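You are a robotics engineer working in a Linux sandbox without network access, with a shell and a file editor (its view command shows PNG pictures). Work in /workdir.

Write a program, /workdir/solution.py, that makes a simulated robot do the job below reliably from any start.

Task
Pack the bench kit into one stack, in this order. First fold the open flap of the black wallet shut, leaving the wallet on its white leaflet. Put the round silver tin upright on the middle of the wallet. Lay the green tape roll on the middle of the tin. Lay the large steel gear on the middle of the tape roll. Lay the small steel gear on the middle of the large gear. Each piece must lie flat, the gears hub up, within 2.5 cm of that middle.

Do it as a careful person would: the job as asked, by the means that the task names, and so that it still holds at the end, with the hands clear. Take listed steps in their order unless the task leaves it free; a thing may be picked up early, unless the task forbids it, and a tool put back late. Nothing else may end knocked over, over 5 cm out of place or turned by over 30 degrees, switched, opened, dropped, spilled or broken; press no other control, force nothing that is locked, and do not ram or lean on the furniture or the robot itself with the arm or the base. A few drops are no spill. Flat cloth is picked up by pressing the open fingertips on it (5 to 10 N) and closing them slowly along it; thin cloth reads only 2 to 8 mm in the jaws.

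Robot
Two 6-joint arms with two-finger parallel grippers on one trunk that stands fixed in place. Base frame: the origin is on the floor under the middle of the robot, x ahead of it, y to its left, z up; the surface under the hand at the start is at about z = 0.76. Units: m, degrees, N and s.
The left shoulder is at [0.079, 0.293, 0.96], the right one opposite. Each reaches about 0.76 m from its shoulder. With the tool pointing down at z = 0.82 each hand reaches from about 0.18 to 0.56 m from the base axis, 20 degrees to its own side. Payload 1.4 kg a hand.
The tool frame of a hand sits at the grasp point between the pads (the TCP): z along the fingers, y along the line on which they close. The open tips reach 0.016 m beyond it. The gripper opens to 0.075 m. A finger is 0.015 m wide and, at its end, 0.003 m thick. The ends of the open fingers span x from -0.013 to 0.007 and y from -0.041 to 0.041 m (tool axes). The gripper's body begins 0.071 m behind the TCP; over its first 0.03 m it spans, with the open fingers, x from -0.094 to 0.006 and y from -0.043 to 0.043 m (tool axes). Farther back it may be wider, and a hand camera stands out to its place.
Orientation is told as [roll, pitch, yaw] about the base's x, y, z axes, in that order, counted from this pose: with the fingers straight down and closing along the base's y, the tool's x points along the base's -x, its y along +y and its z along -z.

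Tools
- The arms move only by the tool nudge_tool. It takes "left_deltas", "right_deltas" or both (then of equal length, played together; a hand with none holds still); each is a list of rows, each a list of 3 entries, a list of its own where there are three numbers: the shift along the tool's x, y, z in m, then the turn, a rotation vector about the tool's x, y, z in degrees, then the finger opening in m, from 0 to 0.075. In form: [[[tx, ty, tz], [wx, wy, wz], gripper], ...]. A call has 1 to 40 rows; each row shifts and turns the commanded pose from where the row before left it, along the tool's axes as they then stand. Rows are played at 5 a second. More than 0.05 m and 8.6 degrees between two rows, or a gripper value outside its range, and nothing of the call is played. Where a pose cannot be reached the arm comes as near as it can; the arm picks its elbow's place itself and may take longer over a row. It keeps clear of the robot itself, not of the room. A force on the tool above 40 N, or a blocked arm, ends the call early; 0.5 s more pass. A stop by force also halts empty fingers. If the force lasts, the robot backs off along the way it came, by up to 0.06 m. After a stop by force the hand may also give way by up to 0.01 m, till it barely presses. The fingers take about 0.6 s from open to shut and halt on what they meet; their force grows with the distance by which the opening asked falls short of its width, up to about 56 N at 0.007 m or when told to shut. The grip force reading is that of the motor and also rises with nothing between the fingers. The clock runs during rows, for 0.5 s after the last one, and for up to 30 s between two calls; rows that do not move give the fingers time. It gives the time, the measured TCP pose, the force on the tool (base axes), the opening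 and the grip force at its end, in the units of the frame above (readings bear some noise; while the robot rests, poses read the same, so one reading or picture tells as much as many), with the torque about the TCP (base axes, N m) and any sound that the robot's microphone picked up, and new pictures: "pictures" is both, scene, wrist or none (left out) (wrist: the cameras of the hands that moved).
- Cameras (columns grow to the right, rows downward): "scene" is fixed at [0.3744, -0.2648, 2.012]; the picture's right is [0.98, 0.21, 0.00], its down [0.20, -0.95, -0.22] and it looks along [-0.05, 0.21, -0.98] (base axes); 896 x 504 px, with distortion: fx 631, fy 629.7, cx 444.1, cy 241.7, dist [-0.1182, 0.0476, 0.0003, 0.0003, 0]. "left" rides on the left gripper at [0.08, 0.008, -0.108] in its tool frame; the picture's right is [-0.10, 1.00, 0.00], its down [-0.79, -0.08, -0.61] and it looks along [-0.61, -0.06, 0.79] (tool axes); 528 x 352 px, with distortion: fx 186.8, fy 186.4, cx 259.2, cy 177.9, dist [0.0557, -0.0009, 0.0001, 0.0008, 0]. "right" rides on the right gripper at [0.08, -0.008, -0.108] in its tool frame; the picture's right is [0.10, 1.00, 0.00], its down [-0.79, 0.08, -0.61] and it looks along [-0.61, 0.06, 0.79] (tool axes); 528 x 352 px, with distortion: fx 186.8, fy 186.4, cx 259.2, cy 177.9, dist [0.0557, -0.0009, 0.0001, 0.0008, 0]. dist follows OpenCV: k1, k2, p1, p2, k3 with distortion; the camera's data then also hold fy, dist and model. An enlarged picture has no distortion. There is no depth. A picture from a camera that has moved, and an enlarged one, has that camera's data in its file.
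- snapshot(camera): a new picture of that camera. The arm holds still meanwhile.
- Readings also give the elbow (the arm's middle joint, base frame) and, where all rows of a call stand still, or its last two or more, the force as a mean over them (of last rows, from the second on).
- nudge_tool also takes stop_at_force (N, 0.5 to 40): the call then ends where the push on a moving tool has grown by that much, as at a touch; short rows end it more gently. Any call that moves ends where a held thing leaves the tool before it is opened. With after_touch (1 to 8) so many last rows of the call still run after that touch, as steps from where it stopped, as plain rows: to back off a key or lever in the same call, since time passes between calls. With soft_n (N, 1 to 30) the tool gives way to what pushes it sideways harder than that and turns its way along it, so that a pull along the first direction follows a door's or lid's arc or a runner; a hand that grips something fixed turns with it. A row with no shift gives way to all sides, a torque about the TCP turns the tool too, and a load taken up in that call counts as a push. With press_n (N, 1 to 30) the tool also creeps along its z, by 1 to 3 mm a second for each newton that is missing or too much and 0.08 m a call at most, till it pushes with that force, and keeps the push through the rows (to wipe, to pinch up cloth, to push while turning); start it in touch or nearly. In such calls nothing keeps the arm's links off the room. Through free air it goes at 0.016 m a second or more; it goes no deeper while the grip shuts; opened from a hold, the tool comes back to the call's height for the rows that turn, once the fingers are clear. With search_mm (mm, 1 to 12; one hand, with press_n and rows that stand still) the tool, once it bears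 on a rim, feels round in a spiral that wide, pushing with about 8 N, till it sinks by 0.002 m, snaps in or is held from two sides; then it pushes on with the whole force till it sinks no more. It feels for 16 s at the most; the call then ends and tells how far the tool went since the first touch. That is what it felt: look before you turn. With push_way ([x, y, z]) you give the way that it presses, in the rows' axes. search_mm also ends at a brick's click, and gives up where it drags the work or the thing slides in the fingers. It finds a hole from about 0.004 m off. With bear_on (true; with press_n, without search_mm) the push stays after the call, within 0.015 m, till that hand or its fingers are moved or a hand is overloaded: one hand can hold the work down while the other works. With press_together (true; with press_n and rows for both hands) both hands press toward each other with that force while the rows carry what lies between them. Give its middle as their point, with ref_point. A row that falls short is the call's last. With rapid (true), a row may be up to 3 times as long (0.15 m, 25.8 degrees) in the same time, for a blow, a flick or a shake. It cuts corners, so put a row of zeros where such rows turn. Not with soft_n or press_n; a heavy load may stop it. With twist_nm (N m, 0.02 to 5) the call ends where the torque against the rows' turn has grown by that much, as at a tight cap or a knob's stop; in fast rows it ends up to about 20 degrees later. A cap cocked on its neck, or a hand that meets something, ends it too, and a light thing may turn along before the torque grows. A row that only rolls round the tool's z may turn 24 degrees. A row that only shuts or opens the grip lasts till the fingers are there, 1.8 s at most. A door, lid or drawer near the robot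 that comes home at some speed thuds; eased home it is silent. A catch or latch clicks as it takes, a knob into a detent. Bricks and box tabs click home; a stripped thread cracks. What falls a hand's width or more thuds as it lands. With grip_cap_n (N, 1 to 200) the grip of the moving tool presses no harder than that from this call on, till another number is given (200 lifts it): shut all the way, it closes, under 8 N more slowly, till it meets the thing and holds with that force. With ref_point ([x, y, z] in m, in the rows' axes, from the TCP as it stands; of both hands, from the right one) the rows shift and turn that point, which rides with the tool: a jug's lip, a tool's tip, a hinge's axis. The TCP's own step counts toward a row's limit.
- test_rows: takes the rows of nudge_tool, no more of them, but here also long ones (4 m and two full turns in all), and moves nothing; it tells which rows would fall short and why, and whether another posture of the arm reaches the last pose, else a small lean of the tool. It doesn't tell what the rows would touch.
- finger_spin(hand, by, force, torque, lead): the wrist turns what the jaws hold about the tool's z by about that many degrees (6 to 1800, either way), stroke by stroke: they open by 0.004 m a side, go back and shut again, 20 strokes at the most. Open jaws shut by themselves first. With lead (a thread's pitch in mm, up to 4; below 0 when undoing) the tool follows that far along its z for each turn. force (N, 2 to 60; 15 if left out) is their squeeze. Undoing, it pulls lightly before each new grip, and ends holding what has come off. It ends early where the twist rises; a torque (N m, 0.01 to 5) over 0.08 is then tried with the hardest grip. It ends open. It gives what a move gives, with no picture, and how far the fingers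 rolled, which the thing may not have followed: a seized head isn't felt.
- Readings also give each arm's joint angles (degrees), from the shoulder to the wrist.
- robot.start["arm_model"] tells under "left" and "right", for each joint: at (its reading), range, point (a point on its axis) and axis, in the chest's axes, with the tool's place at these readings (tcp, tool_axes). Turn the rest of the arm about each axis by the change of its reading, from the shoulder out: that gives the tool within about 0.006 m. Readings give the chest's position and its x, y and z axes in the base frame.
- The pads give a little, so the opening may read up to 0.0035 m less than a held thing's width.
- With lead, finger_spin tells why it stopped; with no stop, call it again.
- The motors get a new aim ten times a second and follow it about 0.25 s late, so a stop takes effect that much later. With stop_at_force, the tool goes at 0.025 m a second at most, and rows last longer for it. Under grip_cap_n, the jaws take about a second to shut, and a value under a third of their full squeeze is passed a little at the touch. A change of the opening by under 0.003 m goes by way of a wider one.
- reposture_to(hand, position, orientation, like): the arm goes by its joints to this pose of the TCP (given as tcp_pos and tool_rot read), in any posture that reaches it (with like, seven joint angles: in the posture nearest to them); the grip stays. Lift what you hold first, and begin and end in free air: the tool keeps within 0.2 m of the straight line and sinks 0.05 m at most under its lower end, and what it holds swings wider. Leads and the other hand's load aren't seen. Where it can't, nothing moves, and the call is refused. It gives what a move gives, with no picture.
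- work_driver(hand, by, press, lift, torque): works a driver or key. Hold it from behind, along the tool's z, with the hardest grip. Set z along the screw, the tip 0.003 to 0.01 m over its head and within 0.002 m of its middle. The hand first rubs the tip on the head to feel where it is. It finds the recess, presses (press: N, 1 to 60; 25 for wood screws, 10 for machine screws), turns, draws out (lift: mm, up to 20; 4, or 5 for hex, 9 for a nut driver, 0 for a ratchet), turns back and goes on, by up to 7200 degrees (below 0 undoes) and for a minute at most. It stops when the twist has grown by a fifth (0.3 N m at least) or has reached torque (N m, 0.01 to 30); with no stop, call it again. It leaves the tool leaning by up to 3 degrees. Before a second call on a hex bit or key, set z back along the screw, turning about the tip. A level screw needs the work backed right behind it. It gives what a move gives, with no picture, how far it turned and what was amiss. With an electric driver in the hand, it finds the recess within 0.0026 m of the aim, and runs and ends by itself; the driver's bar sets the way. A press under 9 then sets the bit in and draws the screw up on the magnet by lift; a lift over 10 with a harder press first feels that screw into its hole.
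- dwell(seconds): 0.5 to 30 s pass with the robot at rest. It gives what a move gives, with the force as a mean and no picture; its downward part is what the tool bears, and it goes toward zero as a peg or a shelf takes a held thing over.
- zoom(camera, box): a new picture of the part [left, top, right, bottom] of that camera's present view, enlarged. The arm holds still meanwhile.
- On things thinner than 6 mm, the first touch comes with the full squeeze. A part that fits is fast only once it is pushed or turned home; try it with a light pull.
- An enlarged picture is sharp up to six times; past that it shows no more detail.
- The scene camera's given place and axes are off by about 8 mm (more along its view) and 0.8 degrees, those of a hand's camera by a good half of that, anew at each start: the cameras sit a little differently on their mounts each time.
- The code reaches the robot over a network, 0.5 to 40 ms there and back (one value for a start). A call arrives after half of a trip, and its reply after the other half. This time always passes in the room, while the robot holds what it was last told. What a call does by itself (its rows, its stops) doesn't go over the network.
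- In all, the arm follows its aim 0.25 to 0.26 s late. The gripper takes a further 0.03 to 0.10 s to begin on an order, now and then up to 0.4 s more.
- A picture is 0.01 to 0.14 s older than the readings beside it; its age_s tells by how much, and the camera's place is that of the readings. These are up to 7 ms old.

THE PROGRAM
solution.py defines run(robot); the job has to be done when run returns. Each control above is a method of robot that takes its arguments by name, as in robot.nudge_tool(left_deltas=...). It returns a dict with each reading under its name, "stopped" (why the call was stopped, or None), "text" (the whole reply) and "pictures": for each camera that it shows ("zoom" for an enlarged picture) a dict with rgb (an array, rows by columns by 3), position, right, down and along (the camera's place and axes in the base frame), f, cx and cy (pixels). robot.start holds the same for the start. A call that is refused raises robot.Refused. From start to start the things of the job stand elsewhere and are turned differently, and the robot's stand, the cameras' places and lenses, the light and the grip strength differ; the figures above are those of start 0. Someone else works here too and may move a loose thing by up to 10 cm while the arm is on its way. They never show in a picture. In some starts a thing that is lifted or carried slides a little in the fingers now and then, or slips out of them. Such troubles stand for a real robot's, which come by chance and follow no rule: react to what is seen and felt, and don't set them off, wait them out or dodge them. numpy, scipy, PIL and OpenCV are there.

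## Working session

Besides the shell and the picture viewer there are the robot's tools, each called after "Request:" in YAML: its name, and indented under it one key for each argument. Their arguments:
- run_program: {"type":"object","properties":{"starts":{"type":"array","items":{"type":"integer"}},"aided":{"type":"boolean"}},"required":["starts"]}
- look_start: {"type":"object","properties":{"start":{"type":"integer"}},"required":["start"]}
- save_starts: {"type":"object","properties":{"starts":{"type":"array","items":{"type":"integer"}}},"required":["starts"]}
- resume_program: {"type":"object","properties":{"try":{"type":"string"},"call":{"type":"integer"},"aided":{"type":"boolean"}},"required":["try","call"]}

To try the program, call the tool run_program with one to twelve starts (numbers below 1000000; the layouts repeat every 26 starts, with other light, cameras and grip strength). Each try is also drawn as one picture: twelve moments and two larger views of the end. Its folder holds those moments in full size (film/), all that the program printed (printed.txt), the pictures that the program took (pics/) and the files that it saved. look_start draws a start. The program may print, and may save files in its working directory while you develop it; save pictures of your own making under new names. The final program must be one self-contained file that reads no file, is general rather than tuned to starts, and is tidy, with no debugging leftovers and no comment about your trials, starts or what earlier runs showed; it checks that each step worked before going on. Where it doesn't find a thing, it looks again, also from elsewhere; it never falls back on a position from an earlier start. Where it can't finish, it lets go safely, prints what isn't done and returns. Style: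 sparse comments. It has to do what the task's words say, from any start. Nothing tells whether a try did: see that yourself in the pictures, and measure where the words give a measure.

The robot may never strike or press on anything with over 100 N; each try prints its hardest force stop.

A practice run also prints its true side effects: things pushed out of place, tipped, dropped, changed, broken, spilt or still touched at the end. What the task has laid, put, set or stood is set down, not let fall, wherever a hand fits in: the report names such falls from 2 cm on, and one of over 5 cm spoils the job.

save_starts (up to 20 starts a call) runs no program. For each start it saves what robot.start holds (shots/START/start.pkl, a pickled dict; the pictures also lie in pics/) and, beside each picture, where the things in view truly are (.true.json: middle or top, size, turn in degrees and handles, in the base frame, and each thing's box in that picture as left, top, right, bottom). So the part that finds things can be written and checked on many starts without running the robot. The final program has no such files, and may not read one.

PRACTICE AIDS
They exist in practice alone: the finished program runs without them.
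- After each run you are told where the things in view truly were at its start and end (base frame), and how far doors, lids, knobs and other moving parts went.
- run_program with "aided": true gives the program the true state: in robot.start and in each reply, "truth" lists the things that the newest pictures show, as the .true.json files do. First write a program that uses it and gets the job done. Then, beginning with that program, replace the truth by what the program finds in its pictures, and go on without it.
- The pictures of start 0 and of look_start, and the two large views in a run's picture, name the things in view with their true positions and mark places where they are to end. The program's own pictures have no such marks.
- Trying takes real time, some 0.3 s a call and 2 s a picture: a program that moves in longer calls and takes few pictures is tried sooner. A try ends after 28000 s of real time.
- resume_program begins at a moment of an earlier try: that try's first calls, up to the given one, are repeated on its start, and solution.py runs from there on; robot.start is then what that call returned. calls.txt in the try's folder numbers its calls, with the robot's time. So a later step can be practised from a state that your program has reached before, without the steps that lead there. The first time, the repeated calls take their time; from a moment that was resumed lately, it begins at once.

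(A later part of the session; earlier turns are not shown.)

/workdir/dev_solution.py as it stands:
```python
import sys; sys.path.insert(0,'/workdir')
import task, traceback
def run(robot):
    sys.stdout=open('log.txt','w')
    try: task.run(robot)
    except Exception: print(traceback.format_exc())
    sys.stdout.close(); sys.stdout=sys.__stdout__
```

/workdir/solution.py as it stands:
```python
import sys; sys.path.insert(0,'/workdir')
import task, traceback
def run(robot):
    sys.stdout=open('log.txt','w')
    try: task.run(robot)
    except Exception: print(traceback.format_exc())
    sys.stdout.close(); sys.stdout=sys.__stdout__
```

Request:
run_program:
  starts: [110,168]
  aided: false

```text
start 110: the program ran to its end; ended at 134 s after 69 calls; force stops 0; side effects: none; picture: runs/054_start110/film.png
truly, at the start (base frame, m): wallet flap middle [0.475, 0.541, 0.791], turned to 150.0 degrees (shut 0.0, open 175.0); grease tin middle [0.269, 0.481, 0.773], turned -45.0 degrees; wallet middle [0.437, 0.444, 0.767], turned 69.0 degrees; insulating tape middle [0.574, 0.136, 0.769], turned 38.0 degrees; grease tin lid middle [0.269, 0.481, 0.784], turned -45.0 degrees; large spur gear middle [0.488, 0.167, 0.768], turned 68.0 degrees; small spur gear middle [0.305, 0.249, 0.768], turned -149.0 degrees; hollow-ended pulley middle [0.311, 0.663, 0.79], turned to 0.0 degrees (shut 0.0, open 360.0); five-way motor plug middle [0.302, 0.633, 0.764], turned 32.0 degrees; motor lead middle [0.326, 0.617, 0.766]; ferrite-lead round stepper motor middle [0.312, 0.664, 0.77], turned -46.0 degrees; brushed motor middle [0.215, 0.737, 0.779], turned 136.0 degrees; pinion middle [0.369, 0.611, 0.79], turned to -0.0 degrees (shut 0.0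, open 360.0); brass-pinion round stepper motor middle [0.368, 0.612, 0.771], turned -101.0 degrees; motor lead middle [0.329, 0.69, 0.771]; phase wire middle [0.168, 0.776, 0.767]
truly, at the end (base frame, m): wallet flap middle [0.475, 0.541, 0.791], turned to 150.0 degrees (shut 0.0, open 175.0); grease tin middle [0.269, 0.481, 0.773], turned -45.0 degrees; wallet middle [0.437, 0.444, 0.767], turned 69.0 degrees; insulating tape middle [0.574, 0.136, 0.769], turned 38.0 degrees; grease tin lid middle [0.269, 0.481, 0.784], turned -45.0 degrees; large spur gear middle [0.488, 0.167, 0.768], turned 68.0 degrees; small spur gear middle [0.305, 0.249, 0.768], turned -149.0 degrees; hollow-ended pulley middle [0.311, 0.663, 0.79], turned to 0.0 degrees (shut 0.0, open 360.0); brushed motor middle [0.215, 0.737, 0.779], turned 136.0 degrees; five-way motor plug middle [0.302, 0.633, 0.764], turned 32.0 degrees; ferrite-lead round stepper motor middle [0.312, 0.664, 0.77], turned -46.0 degrees; motor lead middle [0.326, 0.617, 0.766]; pinion middle [0.369, 0.611, 0.79], turned to -0.0 degrees (shut 0.0, open 360.0); phase wire middle [0.168, 0.776, 0.767]; motor lead middle [0.329, 0.69, 0.771]; phase wire middle [0.164, 0.779, 0.766]
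truly, parts that move: wallet flap turns from 0 (shut) to 175 (open) degrees: 150 at the start, 150 to 150 on the way, 150 at the end; hollow-ended pulley turns from 0 (shut) to 360 (open) degrees: 0 at the start, 0 to 0 on the way, 0 at the end; pinion turns from 0 (shut) to 360 (open) degrees: -0 at the start, -0 to -0 on the way, -0 at the end; tester run key slides from 0 (shut) to 2 (open) mm: -0 at the start, -0 to -0 on the way, -0 at the end; tester ohm key slides from 0 (shut) to 2 (open) mm: -0 at the start, -0 to -0 on the way, -0 at the end; tester power key slides from 0 (shut) to 2 (open) mm: -0 at the start, -0 to -0 on the way, -0 at the end; tester direction knob turns from 0 (shut) to 60 (open) degrees: 0 at the start, 0 to 0 on the way, 0 at the end; tester speed dial turns from 0 (shut) to 120 (open) degrees: 0 at the start, 0 to 0 on the way, 0 at the end

start 168: the program ran to its end; ended at 38 s after 17 calls; force stops 0; side effects: none; picture: runs/054_start168/film.png
truly, at the start (base frame, m): wallet flap middle [0.551, -0.061, 0.792], turned to 149.2 degrees (shut 0.0, open 175.0); grease tin middle [0.43, 0.2, 0.773], turned -90.0 degrees; wallet middle [0.476, 0.01, 0.767], turned -43.0 degrees; insulating tape middle [0.309, -0.055, 0.769], turned -5.0 degrees; grease tin lid middle [0.43, 0.2, 0.784], turned -90.0 degrees; large spur gear middle [0.49, -0.277, 0.768], turned -141.0 degrees; small spur gear middle [0.34, 0.207, 0.768], turned -162.0 degrees; parts leaflet middle [0.484, 0.023, 0.762], its own corners [[0.375, 0.028, 0.76], [0.382, 0.018, 0.761], [0.496, 0.124, 0.763], [0.49, 0.133, 0.76]], 52% lying open; tester power key middle [0.564, -0.2, 0.814], slid to -0.0 (shut 0.0, open 0.002); motor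 lead middle [0.567, 0.256, 0.766]; tester run key middle [0.564, -0.231, 0.814], slid to -0.0 (shut 0.0, open 0.002); five-way motor plug middle [0.562, 0.284, 0.764], turned -13.0 degrees; brass-pinion round stepper motor middle [0.592, 0.223, 0.771], turned -146.0 degrees; hollow-ended pulley middle [0.588, 0.299, 0.79], turned to 0.0 degrees (shut 0.0, open 360.0); tester ohm key middle [0.564, -0.262, 0.814], slid to -0.0 (shut 0.0, open 0.002); tester speed dial middle [0.595, -0.21, 0.821], turned to 0.0 degrees (shut 0.0, open 120.0)
truly, at the end (base frame, m): wallet flap middle [0.551, -0.061, 0.792], turned to 149.2 degrees (shut 0.0, open 175.0); wallet middle [0.476, 0.01, 0.767], turned -43.0 degrees; insulating tape middle [0.309, -0.055, 0.769], turned -5.0 degrees; grease tin lid middle [0.43, 0.2, 0.784], turned -90.0 degrees; large spur gear middle [0.49, -0.277, 0.768], turned -141.0 degrees; small spur gear middle [0.34, 0.207, 0.768], turned -162.0 degrees; measuring jug middle [0.39, -0.48, 0.858], turned -90.0 degrees; ultrasonic bath power button middle [0.552, -0.535, 0.786], slid to -0.0 (shut 0.0, open 0.002); ultrasonic bath timer knob middle [0.545, -0.474, 0.792], turned to 0.0 degrees (shut 0.0, open 270.0)
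truly, parts that move: wallet flap turns from 0 (shut) to 175 (open) degrees: 149.2 at the start, 149.2 to 149.2 on the way, 149.2 at the end; tester power key slides from 0 (shut) to 2 (open) mm: -0 at the start, -0 to -0 on the way, -0 at the end; tester run key slides from 0 (shut) to 2 (open) mm: -0 at the start, -0 to -0 on the way, -0 at the end; hollow-ended pulley turns from 0 (shut) to 360 (open) degrees: 0 at the start, 0 to 0 on the way, 0 at the end; tester ohm key slides from 0 (shut) to 2 (open) mm: -0 at the start, -0 to -0 on the way, -0 at the end; tester speed dial turns from 0 (shut) to 120 (open) degrees: 0 at the start, 0 to 0 on the way, 0 at the end; ultrasonic bath power button slides from 0 (shut) to 2 (open) mm: -0 at the start, -0 to -0 on the way, -0 at the end; ultrasonic bath timer knob turns from 0 (shut) to 270 (open) degrees: 0 at the start, 0 to 0 on the way, 0 at the end
```

```bash
cd /workdir && cp dev_solution.py solution.py; grep -E "^seek|Failed" runs/054*/log.txt
```

```text
runs/054_start110/log.txt:seek [-0.001 -0.    -0.   ] 0.8937141156964395 153.51792683338152
runs/054_start168/log.txt:seek [-0.    -0.001 -0.   ] 0.8786032373733104 166.39473099792482
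```

Request:
run_program:
  starts: [182,183,184,185,186,187,188,189,190,191,192,193]
  aided: false

```text
start 182: the program ran to its end; ended at 434 s after 293 calls; force stops 0; side effects: none; picture: runs/055_start182/film.png
truly, at the start (base frame, m): wallet flap middle [0.555, 0.08, 0.791], turned to 149.8 degrees (shut 0.0, open 175.0); grease tin middle [0.43, 0.15, 0.773], turned -90.0 degrees; wallet middle [0.545, -0.023, 0.767], turned 85.0 degrees; insulating tape middle [0.321, -0.056, 0.769], turned 116.0 degrees; grease tin lid middle [0.43, 0.15, 0.784], turned -90.0 degrees; large spur gear middle [0.478, -0.168, 0.768], turned -59.0 degrees; small spur gear middle [0.28, 0.112, 0.768], turned -52.0 degrees; motor lead middle [0.567, 0.206, 0.766]; five-way motor plug middle [0.562, 0.234, 0.764], turned -13.0 degrees; pinion middle [0.593, 0.171, 0.79], turned to -0.0 degrees (shut 0.0, open 360.0); hollow-ended pulley middle [0.588, 0.249, 0.79], turned to 0.0 degrees (shut 0.0, open 360.0); brass-pinion round stepper motor middle [0.592, 0.173, 0.771], turned -146.0 degrees; ferrite-lead round stepper motor middle [0.59, 0.249, 0.77], turned -91.0 degrees; parts leaflet middle [0.529, -0.025, 0.762], its own corners [[0.593, -0.113, 0.76], [0.596, -0.102, 0.761], [0.443, -0.077, 0.763], [0.439, -0.087, 0.76]], 52% lying open; tester power key middle [0.564, -0.25, 0.814], slid to -0.0 (shut 0.0, open 0.002); motor lead middle [0.621, 0.255, 0.771]
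truly, at the end (base frame, m): wallet flap middle [0.553, -0.028, 0.775], turned to -0.0 degrees (shut 0.0, open 175.0); grease tin middle [0.549, -0.031, 0.792], turned -104.0 degrees; wallet middle [0.553, -0.028, 0.765], turned 88.0 degrees; insulating tape middle [0.555, -0.032, 0.817], turned 117.0 degrees; grease tin lid middle [0.549, -0.031, 0.803], turned -104.0 degrees; large spur gear middle [0.551, -0.033, 0.834], turned -50.0 degrees; small spur gear middle [0.55, -0.036, 0.85], turned -84.0 degrees; measuring jug middle [0.39, -0.53, 0.858], turned -90.0 degrees
truly, parts that move: wallet flap turns from 0 (shut) to 175 (open) degrees: 149.8 at the start, -0 to 152.2 on the way, -0 at the end; pinion turns from 0 (shut) to 360 (open) degrees: -0 at the start, -0 to -0 on the way, -0 at the end; hollow-ended pulley turns from 0 (shut) to 360 (open) degrees: 0 at the start, 0 to 0 on the way, 0 at the end; tester power key slides from 0 (shut) to 2 (open) mm: -0 at the start, -0 to -0 on the way, -0 at the end; ultrasonic bath power button slides from 0 (shut) to 2 (open) mm: -0 at the start, -0 to -0 on the way, -0 at the end; ultrasonic bath timer knob turns from 0 (shut) to 270 (open) degrees: 0 at the start, 0 to 0 on the way, 0 at the end; pinion turns from 0 (shut) to 360 (open) degrees: -0 at the start, -0 to -0 on the way, -0 at the end; end-stop lever turns from 0 (shut) to 8 (open) degrees: -0 at the start, -0 to -0 on the way, -0 at the end

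start 183: the program ran to its end; ended at 704 s after 486 calls; force stops 0; side effects: none; picture: runs/055_start183/film.png
truly, at the start (base frame, m): wallet flap middle [0.674, -0.088, 0.791], turned to 150.3 degrees (shut 0.0, open 175.0); grease tin middle [0.53, 0.15, 0.773], turned -90.0 degrees; wallet middle [0.659, 0.015, 0.767], turned -82.0 degrees; insulating tape middle [0.453, -0.033, 0.769], turned 153.0 degrees; grease tin lid middle [0.53, 0.15, 0.784], turned -90.0 degrees; large spur gear middle [0.569, -0.21, 0.768], turned -129.0 degrees; small spur gear middle [0.451, 0.182, 0.768], turned 157.0 degrees; tester power key middle [0.664, -0.25, 0.814], slid to -0.0 (shut 0.0, open 0.002); tester run key middle [0.664, -0.281, 0.814], slid to -0.0 (shut 0.0, open 0.002); tester ohm key middle [0.664, -0.312, 0.814], slid to -0.0 (shut 0.0, open 0.002); tester speed dial middle [0.695, -0.26, 0.821], turned to 0.0 degrees (shut 0.0, open 120.0); tester direction knob middle [0.695, -0.308, 0.821], turned to 0.0 degrees (shut 0.0, open 60.0); stepper tester middle [0.7, -0.23, 0.786], turned -90.0 degrees; parts leaflet middle [0.674, 0.02, 0.762], its own corners [[0.591, 0.092, 0.76], [0.591, 0.08, 0.761], [0.744, 0.091, 0.772], [0.747, 0.102, 0.76]], 52% lying open; measuring jug middle [0.49, -0.53, 0.858], turned -90.0 degrees; motor lead middle [0.667, 0.206, 0.766]
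truly, at the end (base frame, m): wallet flap middle [0.667, 0.019, 0.775], turned to -0.0 degrees (shut 0.0, open 175.0); insulating tape middle [0.673, 0.024, 0.817], turned 155.0 degrees; grease tin lid middle [0.666, 0.026, 0.803], turned -156.0 degrees; large spur gear middle [0.665, 0.026, 0.834], turned -76.0 degrees; small spur gear middle [0.663, 0.026, 0.85], turned 148.0 degrees; measuring jug middle [0.49, -0.53, 0.858], turned -90.0 degrees
truly, parts that move: wallet flap turns from 0 (shut) to 175 (open) degrees: 150.3 at the start, -0 to 151.1 on the way, -0 at the end; tester power key slides from 0 (shut) to 2 (open) mm: -0 at the start, -0 to -0 on the way, -0 at the end; tester run key slides from 0 (shut) to 2 (open) mm: -0 at the start, -0 to -0 on the way, -0 at the end; tester ohm key slides from 0 (shut) to 2 (open) mm: -0 at the start, -0 to -0 on the way, -0 at the end; tester speed dial turns from 0 (shut) to 120 (open) degrees: 0 at the start, 0 to 0 on the way, 0 at the end; tester direction knob turns from 0 (shut) to 60 (open) degrees: 0 at the start, 0 to 0 on the way, 0 at the end; pinion turns from 0 (shut) to 360 (open) degrees: -0 at the start, -0 to -0 on the way, -0 at the end; end-stop lever turns from 0 (shut) to 8 (open) degrees: -0 at the start, -0 to -0 on the way, -0 at the end

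start 184: the program ran to its end; ended at 558 s after 371 calls; force stops 0; side effects: none; picture: runs/055_start184/film.png
truly, at the start (base frame, m): wallet flap middle [0.564, -0.1, 0.792], turned to 149.2 degrees (shut 0.0, open 175.0); grease tin middle [0.43, 0.15, 0.773], turned -90.0 degrees; wallet middle [0.51, -0.012, 0.767], turned -59.0 degrees; insulating tape middle [0.321, -0.054, 0.769], turned -143.0 degrees; grease tin lid middle [0.43, 0.15, 0.784], turned -90.0 degrees; large spur gear middle [0.392, -0.149, 0.768], turned 180.0 degrees; small spur gear middle [0.328, 0.146, 0.768], turned -103.0 degrees; tester power key middle [0.564, -0.25, 0.814], slid to -0.0 (shut 0.0, open 0.002); tester run key middle [0.564, -0.281, 0.814], slid to -0.0 (shut 0.0, open 0.002); motor lead middle [0.567, 0.206, 0.766]; five-way motor plug middle [0.562, 0.234, 0.764], turned -13.0 degrees; pinion middle [0.593, 0.171, 0.79], turned to -0.0 degrees (shut 0.0, open 360.0); tester speed dial middle [0.595, -0.26, 0.821], turned to 0.0 degrees (shut 0.0, open 120.0); tester ohm key middle [0.564, -0.312, 0.814], slid to -0.0 (shut 0.0, open 0.002); hollow-ended pulley middle [0.588, 0.249, 0.79], turned to 0.0 degrees (shut 0.0, open 360.0); brass-pinion round stepper motor middle [0.592, 0.173, 0.771], turned -146.0 degrees
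truly, at the end (base frame, m): wallet flap middle [0.51, -0.019, 0.775], turned to -0.0 degrees (shut 0.0, open 175.0); grease tin middle [0.504, -0.013, 0.792], turned -114.0 degrees; wallet middle [0.51, -0.019, 0.765], turned -60.0 degrees; insulating tape middle [0.506, -0.012, 0.817], turned -117.0 degrees; grease tin lid middle [0.503, -0.013, 0.803], turned -114.0 degrees; large spur gear middle [0.505, -0.009, 0.834], turned -159.0 degrees; small spur gear middle [0.504, -0.009, 0.85], turned -125.0 degrees; measuring jug middle [0.39, -0.53, 0.858], turned -90.0 degrees; ultrasonic bath timer knob middle [0.545, -0.524, 0.792], turned to 0.0 degrees (shut 0.0, open 270.0)
truly, parts that move: wallet flap turns from 0 (shut) to 175 (open) degrees: 149.2 at the start, -0 to 149.2 on the way, -0 at the end; tester power key slides from 0 (shut) to 2 (open) mm: -0 at the start, -0 to -0 on the way, -0 at the end; tester run key slides from 0 (shut) to 2 (open) mm: -0 at the start, -0 to -0 on the way, -0 at the end; pinion turns from 0 (shut) to 360 (open) degrees: -0 at the start, -0 to -0 on the way, -0 at the end; tester speed dial turns from 0 (shut) to 120 (open) degrees: 0 at the start, 0 to 0 on the way, 0 at the end; tester ohm key slides from 0 (shut) to 2 (open) mm: -0 at the start, -0 to -0 on the way, -0 at the end; hollow-ended pulley turns from 0 (shut) to 360 (open) degrees: 0 at the start, 0 to 0 on the way, 0 at the end; tester direction knob turns from 0 (shut) to 60 (open) degrees: 0 at the start, 0 to 0 on the way, 0 at the end

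start 185: the program ran to its end; ended at 448 s after 294 calls; force stops 0; side effects: none; picture: runs/055_start185/film.png
truly, at the start (base frame, m): wallet flap middle [0.626, -0.137, 0.792], turned to 149.6 degrees (shut 0.0, open 175.0); grease tin middle [0.48, 0.15, 0.773], turned -90.0 degrees; wallet middle [0.605, -0.036, 0.767], turned -78.0 degrees; insulating tape middle [0.401, -0.175, 0.769], turned -116.0 degrees; grease tin lid middle [0.48, 0.15, 0.784], turned -90.0 degrees; large spur gear middle [0.538, -0.272, 0.768], turned -172.0 degrees; small spur gear middle [0.455, 0.016, 0.768], turned -171.0 degrees; tester power key middle [0.614, -0.25, 0.814], slid to -0.0 (shut 0.0, open 0.002); tester run key middle [0.614, -0.281, 0.814], slid to -0.0 (shut 0.0, open 0.002); tester ohm key middle [0.614, -0.312, 0.814], slid to -0.0 (shut 0.0, open 0.002); tester speed dial middle [0.645, -0.26, 0.821], turned to 0.0 degrees (shut 0.0, open 120.0); measuring jug middle [0.44, -0.53, 0.858], turned -90.0 degrees; tester direction knob middle [0.645, -0.308, 0.821], turned to 0.0 degrees (shut 0.0, open 60.0); parts leaflet middle [0.619, -0.03, 0.762], its own corners [[0.532, 0.036, 0.76], [0.533, 0.024, 0.761], [0.686, 0.046, 0.763], [0.687, 0.056, 0.76]], 52% lying open; stepper tester middle [0.65, -0.23, 0.786], turned -90.0 degrees
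truly, at the end (base frame, m): wallet flap middle [0.604, -0.031, 0.775], turned to -0.0 degrees (shut 0.0, open 175.0); grease tin middle [0.597, -0.031, 0.792], turned -109.0 degrees; wallet middle [0.604, -0.031, 0.765], turned -85.0 degrees; insulating tape middle [0.602, -0.031, 0.817], turned -109.0 degrees; grease tin lid middle [0.597, -0.031, 0.803], turned -109.0 degrees; large spur gear middle [0.601, -0.03, 0.834], turned -147.0 degrees; small spur gear middle [0.599, -0.033, 0.85], turned 175.0 degrees; measuring jug middle [0.44, -0.53, 0.858], turned -90.0 degrees
truly, parts that move: wallet flap turns from 0 (shut) to 175 (open) degrees: 149.6 at the start, -0 to 151.4 on the way, -0 at the end; tester power key slides from 0 (shut) to 2 (open) mm: -0 at the start, -0 to -0 on the way, -0 at the end; tester run key slides from 0 (shut) to 2 (open) mm: -0 at the start, -0 to -0 on the way, -0 at the end; tester ohm key slides from 0 (shut) to 2 (open) mm: -0 at the start, -0 to -0 on the way, -0 at the end; tester speed dial turns from 0 (shut) to 120 (open) degrees: 0 at the start, 0 to 0 on the way, 0 at the end; tester direction knob turns from 0 (shut) to 60 (open) degrees: 0 at the start, 0 to 0 on the way, 0 at the end; pinion turns from 0 (shut) to 360 (open) degrees: -0 at the start, -0 to -0 on the way, -0 at the end; pinion turns from 0 (shut) to 360 (open) degrees: -0 at the start, -0 to -0 on the way, -0 at the end

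start 186: the program ran to its end; ended at 564 s after 368 calls; force stops 1, the hardest at 40 N; side effects: none; picture: runs/055_start186/film.png
truly, at the start (base frame, m): wallet flap middle [0.35, -0.045, 0.791], turned to 149.5 degrees (shut 0.0, open 175.0); grease tin middle [0.48, 0.1, 0.773], turned -90.0 degrees; wallet middle [0.434, -0.106, 0.767], turned 144.0 degrees; insulating tape middle [0.409, -0.352, 0.769], turned 40.0 degrees; grease tin lid middle [0.48, 0.1, 0.784], turned -90.0 degrees; large spur gear middle [0.546, -0.258, 0.768], turned -49.0 degrees; small spur gear middle [0.345, 0.041, 0.768], turned 30.0 degrees; parts leaflet middle [0.427, -0.12, 0.762], its own corners [[0.536, -0.111, 0.76], [0.528, -0.103, 0.761], [0.428, -0.222, 0.763], [0.435, -0.23, 0.76]], 52% lying open; tester power key middle [0.614, -0.3, 0.814], slid to -0.0 (shut 0.0, open 0.002); tester run key middle [0.614, -0.331, 0.814], slid to -0.0 (shut 0.0, open 0.002); tester ohm key middle [0.614, -0.362, 0.814], slid to -0.0 (shut 0.0, open 0.002); tester speed dial middle [0.645, -0.31, 0.821], turned to 0.0 degrees (shut 0.0, open 120.0); tester direction knob middle [0.645, -0.358, 0.821], turned to 0.0 degrees (shut 0.0, open 60.0); measuring jug middle [0.44, -0.58, 0.858], turned -90.0 degrees; stepper tester middle [0.65, -0.28, 0.786], turned -90.0 degrees; motor lead middle [0.617, 0.156, 0.766]
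truly, at the end (base frame, m): wallet flap middle [0.457, -0.104, 0.775], turned to -0.0 degrees (shut 0.0, open 175.0); grease tin middle [0.459, -0.105, 0.792], turned -108.0 degrees; wallet middle [0.457, -0.104, 0.765], turned 127.0 degrees; insulating tape middle [0.456, -0.104, 0.817], turned 73.0 degrees; grease tin lid middle [0.459, -0.105, 0.803], turned -108.0 degrees; large spur gear middle [0.459, -0.105, 0.834], turned -26.0 degrees; small spur gear middle [0.457, -0.105, 0.85], turned 52.0 degrees; measuring jug middle [0.44, -0.58, 0.858], turned -90.0 degrees; vice screw bar middle [0.225, 0.99, 0.806], turned to 0.0 degrees (shut 0.0, open 200.0); vice jaw middle [0.3, 0.99, 0.83], slid to 0.0 (shut 0.0, open 0.08)
truly, parts that move: wallet flap turns from 0 (shut) to 175 (open) degrees: 149.5 at the start, -0 to 149.9 on the way, -0 at the end; tester power key slides from 0 (shut) to 2 (open) mm: -0 at the start, -0 to -0 on the way, -0 at the end; tester run key slides from 0 (shut) to 2 (open) mm: -0 at the start, -0 to -0 on the way, -0 at the end; tester ohm key slides from 0 (shut) to 2 (open) mm: -0 at the start, -0 to -0 on the way, -0 at the end; tester speed dial turns from 0 (shut) to 120 (open) degrees: 0 at the start, 0 to 0 on the way, 0 at the end; tester direction knob turns from 0 (shut) to 60 (open) degrees: 0 at the start, 0 to 0 on the way, 0 at the end; vice jaw slides from 0 (shut) to 80 (open) mm: 0 at the start, 0 to 0 on the way, 0 at the end; vice screw bar turns from 0 (shut) to 200 (open) degrees: 0 at the start, 0 to 0 on the way, 0 at the end

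start 187: the program ran to its end; ended at 684 s after 446 calls; force stops 0; side effects: none; picture: runs/055_start187/film.png
truly, at the start (base frame, m): wallet flap middle [0.68, -0.12, 0.791], turned to 149.8 degrees (shut 0.0, open 175.0); grease tin middle [0.53, 0.1, 0.773], turned -90.0 degrees; wallet middle [0.585, -0.079, 0.767], turned -23.0 degrees; insulating tape middle [0.455, -0.083, 0.769], turned -106.0 degrees; grease tin lid middle [0.53, 0.1, 0.784], turned -90.0 degrees; large spur gear middle [0.506, -0.228, 0.768], turned -84.0 degrees; small spur gear middle [0.377, -0.011, 0.768], turned 161.0 degrees; parts leaflet middle [0.588, -0.064, 0.762], its own corners [[0.484, -0.097, 0.76], [0.494, -0.104, 0.761], [0.564, 0.035, 0.763], [0.556, 0.041, 0.76]], 52% lying open; tester power key middle [0.664, -0.3, 0.814], slid to -0.0 (shut 0.0, open 0.002); tester run key middle [0.664, -0.331, 0.814], slid to -0.0 (shut 0.0, open 0.002); measuring jug middle [0.49, -0.58, 0.858], turned -90.0 degrees; tester ohm key middle [0.664, -0.362, 0.814], slid to -0.0 (shut 0.0, open 0.002); tester speed dial middle [0.695, -0.31, 0.821], turned to 0.0 degrees (shut 0.0, open 120.0); motor lead middle [0.667, 0.156, 0.766]; five-way motor plug middle [0.662, 0.184, 0.764], turned -13.0 degrees; tester direction knob middle [0.695, -0.358, 0.821], turned to 0.0 degrees (shut 0.0, open 60.0)
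truly, at the end (base frame, m): wallet flap middle [0.588, -0.086, 0.775], turned to -0.0 degrees (shut 0.0, open 175.0); grease tin middle [0.583, -0.086, 0.792], turned -110.0 degrees; wallet middle [0.588, -0.086, 0.765], turned -19.0 degrees; insulating tape middle [0.583, -0.086, 0.817], turned -111.0 degrees; grease tin lid middle [0.582, -0.086, 0.803], turned -110.0 degrees; large spur gear middle [0.582, -0.083, 0.834], turned -71.0 degrees; small spur gear middle [0.581, -0.083, 0.85], turned 142.0 degrees; measuring jug middle [0.49, -0.58, 0.858], turned -90.0 degrees; vice screw bar middle [0.275, 0.99, 0.806], turned to 0.0 degrees (shut 0.0, open 200.0); vice jaw middle [0.35, 0.99, 0.83], slid to 0.0 (shut 0.0, open 0.08)
truly, parts that move: wallet flap turns from 0 (shut) to 175 (open) degrees: 149.8 at the start, -0 to 149.9 on the way, -0 at the end; tester power key slides from 0 (shut) to 2 (open) mm: -0 at the start, -0 to -0 on the way, -0 at the end; tester run key slides from 0 (shut) to 2 (open) mm: -0 at the start, -0 to -0 on the way, -0 at the end; tester ohm key slides from 0 (shut) to 2 (open) mm: -0 at the start, -0 to -0 on the way, -0 at the end; tester speed dial turns from 0 (shut) to 120 (open) degrees: 0 at the start, 0 to 0 on the way, 0 at the end; tester direction knob turns from 0 (shut) to 60 (open) degrees: 0 at the start, 0 to 0 on the way, 0 at the end; vice screw bar turns from 0 (shut) to 200 (open) degrees: 0 at the start, 0 to 0 on the way, 0 at the end; vice jaw slides from 0 (shut) to 80 (open) mm: 0 at the start, 0 to 0 on the way, 0 at the end

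start 188: the program ran to its end; ended at 579 s after 412 calls; force stops 0; side effects: none; picture: runs/055_start188/film.png
truly, at the start (base frame, m): wallet flap middle [0.475, 0.541, 0.791], turned to 150.0 degrees (shut 0.0, open 175.0); grease tin middle [0.269, 0.481, 0.773], turned -45.0 degrees; wallet middle [0.437, 0.444, 0.767], turned 69.0 degrees; insulating tape middle [0.574, 0.136, 0.769], turned 38.0 degrees; grease tin lid middle [0.269, 0.481, 0.784], turned -45.0 degrees; large spur gear middle [0.488, 0.167, 0.768], turned 68.0 degrees; small spur gear middle [0.305, 0.249, 0.768], turned -149.0 degrees; hollow-ended pulley middle [0.311, 0.663, 0.79], turned to 0.0 degrees (shut 0.0, open 360.0); five-way motor plug middle [0.302, 0.633, 0.764], turned 32.0 degrees; motor lead middle [0.326, 0.617, 0.766]; ferrite-lead round stepper motor middle [0.312, 0.664, 0.77], turned -46.0 degrees; brushed motor middle [0.215, 0.737, 0.779], turned 136.0 degrees; pinion middle [0.369, 0.611, 0.79], turned to -0.0 degrees (shut 0.0, open 360.0); brass-pinion round stepper motor middle [0.368, 0.612, 0.771], turned -101.0 degrees; motor lead middle [0.329, 0.69, 0.771]; phase wire middle [0.168, 0.776, 0.767]
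truly, at the end (base frame, m): wallet flap middle [0.454, 0.441, 0.775], turned to -0.0 degrees (shut 0.0, open 175.0); grease tin middle [0.454, 0.433, 0.792], turned -91.0 degrees; wallet middle [0.454, 0.441, 0.765], turned 73.0 degrees; insulating tape middle [0.449, 0.434, 0.817], turned 73.0 degrees; grease tin lid middle [0.454, 0.433, 0.803], turned -91.0 degrees; large spur gear middle [0.451, 0.433, 0.834], turned 106.0 degrees; small spur gear middle [0.448, 0.433, 0.85], turned -157.0 degrees; hollow-ended pulley middle [0.311, 0.663, 0.79], turned to 0.0 degrees (shut 0.0, open 360.0); brushed motor middle [0.215, 0.737, 0.779], turned 136.0 degrees; five-way motor plug middle [0.302, 0.633, 0.764], turned 32.0 degrees; ferrite-lead round stepper motor middle [0.312, 0.664, 0.77], turned -46.0 degrees; motor lead middle [0.326, 0.617, 0.766]; pinion middle [0.369, 0.611, 0.79], turned to -0.0 degrees (shut 0.0, open 360.0); motor lead middle [0.329, 0.69, 0.771]; phase wire middle [0.168, 0.776, 0.767]; brass gear middle [0.283, 0.813, 0.818], turned to 0.0 degrees (shut 0.0, open 360.0)
truly, parts that move: wallet flap turns from 0 (shut) to 175 (open) degrees: 150 at the start, -0 to 150 on the way, -0 at the end; hollow-ended pulley turns from 0 (shut) to 360 (open) degrees: 0 at the start, 0 to 0 on the way, 0 at the end; pinion turns from 0 (shut) to 360 (open) degrees: -0 at the start, -0 to -0 on the way, -0 at the end; pinion turns from 0 (shut) to 360 (open) degrees: -0 at the start, -0 to -0 on the way, -0 at the end; pinion turns from 0 (shut) to 360 (open) degrees: -0 at the start, -0 to -0 on the way, -0 at the end; pinion turns from 0 (shut) to 360 (open) degrees: -0 at the start, -0 to -0 on the way, -0 at the end; switch lever turns from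 0 (shut) to 8 (open) degrees: -0 at the start, -0 to -0 on the way, -0 at the end; brass gear turns from 0 (shut) to 360 (open) degrees: 0 at the start, 0 to 0 on the way, 0 at the end

start 189: the program ran to its end; ended at 425 s after 287 calls; force stops 0; side effects: none; picture: runs/055_start189/film.png
truly, at the start (base frame, m): wallet flap middle [0.645, 0.066, 0.791], turned to 150.6 degrees (shut 0.0, open 175.0); grease tin middle [0.48, 0.15, 0.773], turned -90.0 degrees; wallet middle [0.597, -0.027, 0.767], turned 62.0 degrees; insulating tape middle [0.477, -0.109, 0.769], turned -11.0 degrees; grease tin lid middle [0.48, 0.15, 0.784], turned -90.0 degrees; large spur gear middle [0.499, -0.194, 0.768], turned -104.0 degrees; small spur gear middle [0.457, 0.06, 0.768], turned 61.0 degrees; tester power key middle [0.614, -0.25, 0.814], slid to -0.0 (shut 0.0, open 0.002); tester run key middle [0.614, -0.281, 0.814], slid to -0.0 (shut 0.0, open 0.002); motor lead middle [0.617, 0.206, 0.766]; five-way motor plug middle [0.612, 0.234, 0.764], turned -13.0 degrees; pinion middle [0.643, 0.171, 0.79], turned to -0.0 degrees (shut 0.0, open 360.0); tester ohm key middle [0.614, -0.312, 0.814], slid to -0.0 (shut 0.0, open 0.002); tester speed dial middle [0.645, -0.26, 0.821], turned to 0.0 degrees (shut 0.0, open 120.0); hollow-ended pulley middle [0.638, 0.249, 0.79], turned to 0.0 degrees (shut 0.0, open 360.0); brass-pinion round stepper motor middle [0.642, 0.172, 0.771], turned -146.0 degrees
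truly, at the end (base frame, m): wallet flap middle [0.603, -0.033, 0.775], turned to -0.0 degrees (shut 0.0, open 175.0); wallet middle [0.603, -0.033, 0.765], turned 71.0 degrees; insulating tape middle [0.599, -0.041, 0.817], turned -8.0 degrees; grease tin lid middle [0.594, -0.037, 0.803], turned -99.0 degrees; large spur gear middle [0.596, -0.046, 0.834], turned -90.0 degrees; small spur gear middle [0.593, -0.048, 0.85], turned 45.0 degrees; measuring jug middle [0.44, -0.53, 0.858], turned -90.0 degrees
truly, parts that move: wallet flap turns from 0 (shut) to 175 (open) degrees: 150.6 at the start, -0 to 150.6 on the way, -0 at the end; tester power key slides from 0 (shut) to 2 (open) mm: -0 at the start, -0 to -0 on the way, -0 at the end; tester run key slides from 0 (shut) to 2 (open) mm: -0 at the start, -0 to -0 on the way, -0 at the end; pinion turns from 0 (shut) to 360 (open) degrees: -0 at the start, -0 to -0 on the way, -0 at the end; tester ohm key slides from 0 (shut) to 2 (open) mm: -0 at the start, -0 to -0 on the way, -0 at the end; tester speed dial turns from 0 (shut) to 120 (open) degrees: 0 at the start, 0 to 0 on the way, 0 at the end; hollow-ended pulley turns from 0 (shut) to 360 (open) degrees: 0 at the start, 0 to 0 on the way, 0 at the end; tester direction knob turns from 0 (shut) to 60 (open) degrees: 0 at the start, 0 to 0 on the way, 0 at the end

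start 190: the program ran to its end; ended at 418 s after 279 calls; force stops 0; side effects: none; picture: runs/055_start190/film.png
truly, at the start (base frame, m): wallet flap middle [0.493, -0.191, 0.792], turned to 148.6 degrees (shut 0.0, open 175.0); grease tin middle [0.43, 0.15, 0.773], turned -90.0 degrees; wallet middle [0.478, -0.089, 0.768], turned -81.0 degrees; insulating tape middle [0.362, -0.217, 0.769], turned -112.0 degrees; grease tin lid middle [0.43, 0.15, 0.784], turned -90.0 degrees; large spur gear middle [0.366, -0.126, 0.768], turned 54.0 degrees; small spur gear middle [0.351, 0.078, 0.768], turned -46.0 degrees; tester power key middle [0.564, -0.25, 0.814], slid to -0.0 (shut 0.0, open 0.002); parts leaflet middle [0.493, -0.084, 0.762], its own corners [[0.411, -0.013, 0.76], [0.41, -0.025, 0.764], [0.564, -0.012, 0.762], [0.567, -0.002, 0.76]], 52% lying open; tester run key middle [0.564, -0.281, 0.814], slid to -0.0 (shut 0.0, open 0.002); tester ohm key middle [0.564, -0.312, 0.814], slid to -0.0 (shut 0.0, open 0.002); tester speed dial middle [0.595, -0.26, 0.821], turned to 0.0 degrees (shut 0.0, open 120.0); tester direction knob middle [0.595, -0.308, 0.821], turned to 0.0 degrees (shut 0.0, open 60.0); stepper tester middle [0.6, -0.23, 0.786], turned -90.0 degrees; measuring jug middle [0.39, -0.53, 0.858], turned -90.0 degrees; pinion middle [0.593, 0.171, 0.79], turned to -0.0 degrees (shut 0.0, open 360.0)
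truly, at the end (base frame, m): wallet flap middle [0.469, -0.078, 0.775], turned to -0.0 degrees (shut 0.0, open 175.0); grease tin middle [0.464, -0.071, 0.792], turned -112.0 degrees; wallet middle [0.469, -0.078, 0.765], turned -80.0 degrees; insulating tape middle [0.465, -0.07, 0.817], turned -96.0 degrees; grease tin lid middle [0.464, -0.071, 0.803], turned -112.0 degrees; large spur gear middle [0.467, -0.069, 0.834], turned 56.0 degrees; small spur gear middle [0.465, -0.07, 0.85], turned -68.0 degrees; measuring jug middle [0.39, -0.53, 0.858], turned -90.0 degrees; ultrasonic bath power button middle [0.552, -0.585, 0.786], slid to -0.0 (shut 0.0, open 0.002); ultrasonic bath timer knob middle [0.545, -0.524, 0.792], turned to 0.0 degrees (shut 0.0, open 270.0); rubber stamp middle [0.57, 0.68, 0.794], turned -90.0 degrees
truly, parts that move: wallet flap turns from 0 (shut) to 175 (open) degrees: 148.6 at the start, -0 to 150.5 on the way, -0 at the end; tester power key slides from 0 (shut) to 2 (open) mm: -0 at the start, -0 to -0 on the way, -0 at the end; tester run key slides from 0 (shut) to 2 (open) mm: -0 at the start, -0 to -0 on the way, -0 at the end; tester ohm key slides from 0 (shut) to 2 (open) mm: -0 at the start, -0 to -0 on the way, -0 at the end; tester speed dial turns from 0 (shut) to 120 (open) degrees: 0 at the start, 0 to 0 on the way, 0 at the end; tester direction knob turns from 0 (shut) to 60 (open) degrees: 0 at the start, 0 to 0 on the way, 0 at the end; pinion turns from 0 (shut) to 360 (open) degrees: -0 at the start, -0 to -0 on the way, -0 at the end; ultrasonic bath timer knob turns from 0 (shut) to 270 (open) degrees: 0 at the start, 0 to 0 on the way, 0 at the end

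start 191: the program ran to its end; ended at 380 s after 253 calls; force stops 0; side effects: none; picture: runs/055_start191/film.png
truly, at the start (base frame, m): wallet flap middle [0.655, -0.16, 0.813], turned to 125.6 degrees (shut 0.0, open 175.0); grease tin middle [0.48, 0.1, 0.773], turned -90.0 degrees; wallet middle [0.627, -0.075, 0.766], turned -71.0 degrees; insulating tape middle [0.419, -0.073, 0.769], turned 20.0 degrees; grease tin lid middle [0.48, 0.1, 0.784], turned -90.0 degrees; large spur gear middle [0.504, -0.22, 0.768], turned -103.0 degrees; small spur gear middle [0.329, -0.01, 0.768], turned -76.0 degrees; tester power key middle [0.614, -0.3, 0.814], slid to -0.0 (shut 0.0, open 0.002); tester run key middle [0.614, -0.331, 0.814], slid to -0.0 (shut 0.0, open 0.002); tester ohm key middle [0.614, -0.362, 0.814], slid to -0.0 (shut 0.0, open 0.002); motor lead middle [0.617, 0.156, 0.766]; tester speed dial middle [0.645, -0.31, 0.821], turned to 0.0 degrees (shut 0.0, open 120.0); pinion middle [0.643, 0.121, 0.79], turned to -0.0 degrees (shut 0.0, open 360.0); five-way motor plug middle [0.612, 0.184, 0.764], turned -13.0 degrees; measuring jug middle [0.44, -0.58, 0.858], turned -90.0 degrees
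truly, at the end (base frame, m): wallet flap middle [0.635, -0.064, 0.775], turned to -0.0 degrees (shut 0.0, open 175.0); grease tin middle [0.625, -0.069, 0.792], turned -112.0 degrees; wallet middle [0.635, -0.064, 0.765], turned -75.0 degrees; insulating tape middle [0.631, -0.068, 0.817], turned 9.0 degrees; grease tin lid middle [0.625, -0.069, 0.803], turned -112.0 degrees; large spur gear middle [0.63, -0.068, 0.834], turned -75.0 degrees; small spur gear middle [0.629, -0.069, 0.85], turned -115.0 degrees; measuring jug middle [0.44, -0.58, 0.858], turned -90.0 degrees; vice screw bar middle [0.225, 0.99, 0.806], turned to 0.0 degrees (shut 0.0, open 200.0); vice jaw middle [0.3, 0.99, 0.83], slid to 0.0 (shut 0.0, open 0.08)
truly, parts that move: wallet flap turns from 0 (shut) to 175 (open) degrees: 125.6 at the start, -0 to 126 on the way, -0 at the end; tester power key slides from 0 (shut) to 2 (open) mm: -0 at the start, -0 to -0 on the way, -0 at the end; tester run key slides from 0 (shut) to 2 (open) mm: -0 at the start, -0 to -0 on the way, -0 at the end; tester ohm key slides from 0 (shut) to 2 (open) mm: -0 at the start, -0 to -0 on the way, -0 at the end; tester speed dial turns from 0 (shut) to 120 (open) degrees: 0 at the start, 0 to 0 on the way, 0 at the end; pinion turns from 0 (shut) to 360 (open) degrees: -0 at the start, -0 to -0 on the way, -0 at the end; vice screw bar turns from 0 (shut) to 200 (open) degrees: 0 at the start, 0 to 0 on the way, 0 at the end; vice jaw slides from 0 (shut) to 80 (open) mm: 0 at the start, 0 to 0 on the way, 0 at the end

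start 192: the program ran to its end; ended at 461 s after 306 calls; force stops 0; side effects: none; picture: runs/055_start192/film.png
truly, at the start (base frame, m): wallet flap middle [0.442, -0.062, 0.791], turned to 150.0 degrees (shut 0.0, open 175.0); grease tin middle [0.43, 0.15, 0.773], turned -90.0 degrees; wallet middle [0.543, -0.04, 0.767], turned -168.0 degrees; insulating tape middle [0.306, -0.289, 0.769], turned -149.0 degrees; grease tin lid middle [0.43, 0.15, 0.784], turned -90.0 degrees; large spur gear middle [0.445, -0.148, 0.768], turned 169.0 degrees; small spur gear middle [0.399, 0.063, 0.768], turned 25.0 degrees; tester power key middle [0.564, -0.25, 0.814], slid to -0.0 (shut 0.0, open 0.002); tester run key middle [0.564, -0.281, 0.814], slid to -0.0 (shut 0.0, open 0.002); tester ohm key middle [0.564, -0.312, 0.814], slid to -0.0 (shut 0.0, open 0.002); tester speed dial middle [0.595, -0.26, 0.821], turned to 0.0 degrees (shut 0.0, open 120.0); tester direction knob middle [0.595, -0.308, 0.821], turned to 0.0 degrees (shut 0.0, open 60.0); stepper tester middle [0.6, -0.23, 0.786], turned -90.0 degrees; measuring jug middle [0.39, -0.53, 0.858], turned -90.0 degrees; pinion middle [0.593, 0.171, 0.79], turned to -0.0 degrees (shut 0.0, open 360.0); parts leaflet middle [0.549, -0.054, 0.762], its own corners [[0.615, 0.033, 0.76], [0.603, 0.033, 0.761], [0.626, -0.12, 0.765], [0.636, -0.122, 0.76]], 52% lying open
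truly, at the end (base frame, m): wallet flap middle [0.56, -0.034, 0.775], turned to -0.0 degrees (shut 0.0, open 175.0); grease tin middle [0.56, -0.035, 0.792], turned -113.0 degrees; wallet middle [0.56, -0.034, 0.765], turned -165.0 degrees; insulating tape middle [0.56, -0.033, 0.817], turned -170.0 degrees; grease tin lid middle [0.56, -0.035, 0.803], turned -113.0 degrees; large spur gear middle [0.559, -0.034, 0.834], turned 175.0 degrees; small spur gear middle [0.56, -0.034, 0.85], turned 6.0 degrees; measuring jug middle [0.39, -0.53, 0.858], turned -90.0 degrees
truly, parts that move: wallet flap turns from 0 (shut) to 175 (open) degrees: 150 at the start, -0 to 150 on the way, -0 at the end; tester power key slides from 0 (shut) to 2 (open) mm: -0 at the start, -0 to -0 on the way, -0 at the end; tester run key slides from 0 (shut) to 2 (open) mm: -0 at the start, -0 to -0 on the way, -0 at the end; tester ohm key slides from 0 (shut) to 2 (open) mm: -0 at the start, -0 to -0 on the way, -0 at the end; tester speed dial turns from 0 (shut) to 120 (open) degrees: 0 at the start, 0 to 0 on the way, 0 at the end; tester direction knob turns from 0 (shut) to 60 (open) degrees: 0 at the start, 0 to 0 on the way, 0 at the end; pinion turns from 0 (shut) to 360 (open) degrees: -0 at the start, -0 to -0 on the way, -0 at the end; hollow-ended pulley turns from 0 (shut) to 360 (open) degrees: 0 at the start, 0 to 0 on the way, 0 at the end

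start 193: the program ran to its end; ended at 434 s after 292 calls; force stops 0; side effects: none; picture: runs/055_start193/film.png
truly, at the start (base frame, m): wallet flap middle [0.578, 0.138, 0.792], turned to 149.2 degrees (shut 0.0, open 175.0); grease tin middle [0.48, 0.2, 0.773], turned -90.0 degrees; wallet middle [0.535, 0.044, 0.767], turned 66.0 degrees; insulating tape middle [0.397, -0.158, 0.769], turned -66.0 degrees; grease tin lid middle [0.48, 0.2, 0.784], turned -90.0 degrees; large spur gear middle [0.534, -0.279, 0.768], turned 7.0 degrees; small spur gear middle [0.349, -0.025, 0.768], turned -86.0 degrees; tester power key middle [0.614, -0.2, 0.814], slid to -0.0 (shut 0.0, open 0.002); tester run key middle [0.614, -0.231, 0.814], slid to -0.0 (shut 0.0, open 0.002); tester ohm key middle [0.614, -0.262, 0.814], slid to -0.0 (shut 0.0, open 0.002); measuring jug middle [0.44, -0.48, 0.858], turned -90.0 degrees; tester speed dial middle [0.645, -0.21, 0.821], turned to 0.0 degrees (shut 0.0, open 120.0); tester direction knob middle [0.645, -0.258, 0.821], turned to 0.0 degrees (shut 0.0, open 60.0); parts leaflet middle [0.52, 0.048, 0.762], its own corners [[0.551, -0.057, 0.76], [0.557, -0.047, 0.761], [0.421, 0.026, 0.763], [0.414, 0.018, 0.76]], 52% lying open; stepper tester middle [0.65, -0.18, 0.786], turned -90.0 degrees; ultrasonic bath timer knob middle [0.595, -0.474, 0.792], turned to 0.0 degrees (shut 0.0, open 270.0)
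truly, at the end (base frame, m): wallet flap middle [0.541, 0.047, 0.775], turned to -0.0 degrees (shut 0.0, open 175.0); grease tin middle [0.537, 0.042, 0.792], turned -135.0 degrees; wallet middle [0.541, 0.047, 0.765], turned 70.0 degrees; insulating tape middle [0.542, 0.043, 0.817], turned -67.0 degrees; grease tin lid middle [0.537, 0.042, 0.803], turned -135.0 degrees; large spur gear middle [0.54, 0.044, 0.834], turned 42.0 degrees; small spur gear middle [0.54, 0.045, 0.85], turned -110.0 degrees; measuring jug middle [0.44, -0.48, 0.858], turned -90.0 degrees
truly, parts that move: wallet flap turns from 0 (shut) to 175 (open) degrees: 149.2 at the start, -0 to 149.2 on the way, -0 at the end; tester power key slides from 0 (shut) to 2 (open) mm: -0 at the start, -0 to -0 on the way, -0 at the end; tester run key slides from 0 (shut) to 2 (open) mm: -0 at the start, -0 to -0 on the way, -0 at the end; tester ohm key slides from 0 (shut) to 2 (open) mm: -0 at the start, -0 to -0 on the way, -0 at the end; tester speed dial turns from 0 (shut) to 120 (open) degrees: 0 at the start, 0 to 0 on the way, 0 at the end; tester direction knob turns from 0 (shut) to 60 (open) degrees: 0 at the start, 0 to 0 on the way, 0 at the end; ultrasonic bath timer knob turns from 0 (shut) to 270 (open) degrees: 0 at the start, 0 to 0 on the way, 0 at the end; pinion turns from 0 (shut) to 360 (open) degrees: -0 at the start, -0 to -0 on the way, -0 at the end
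```

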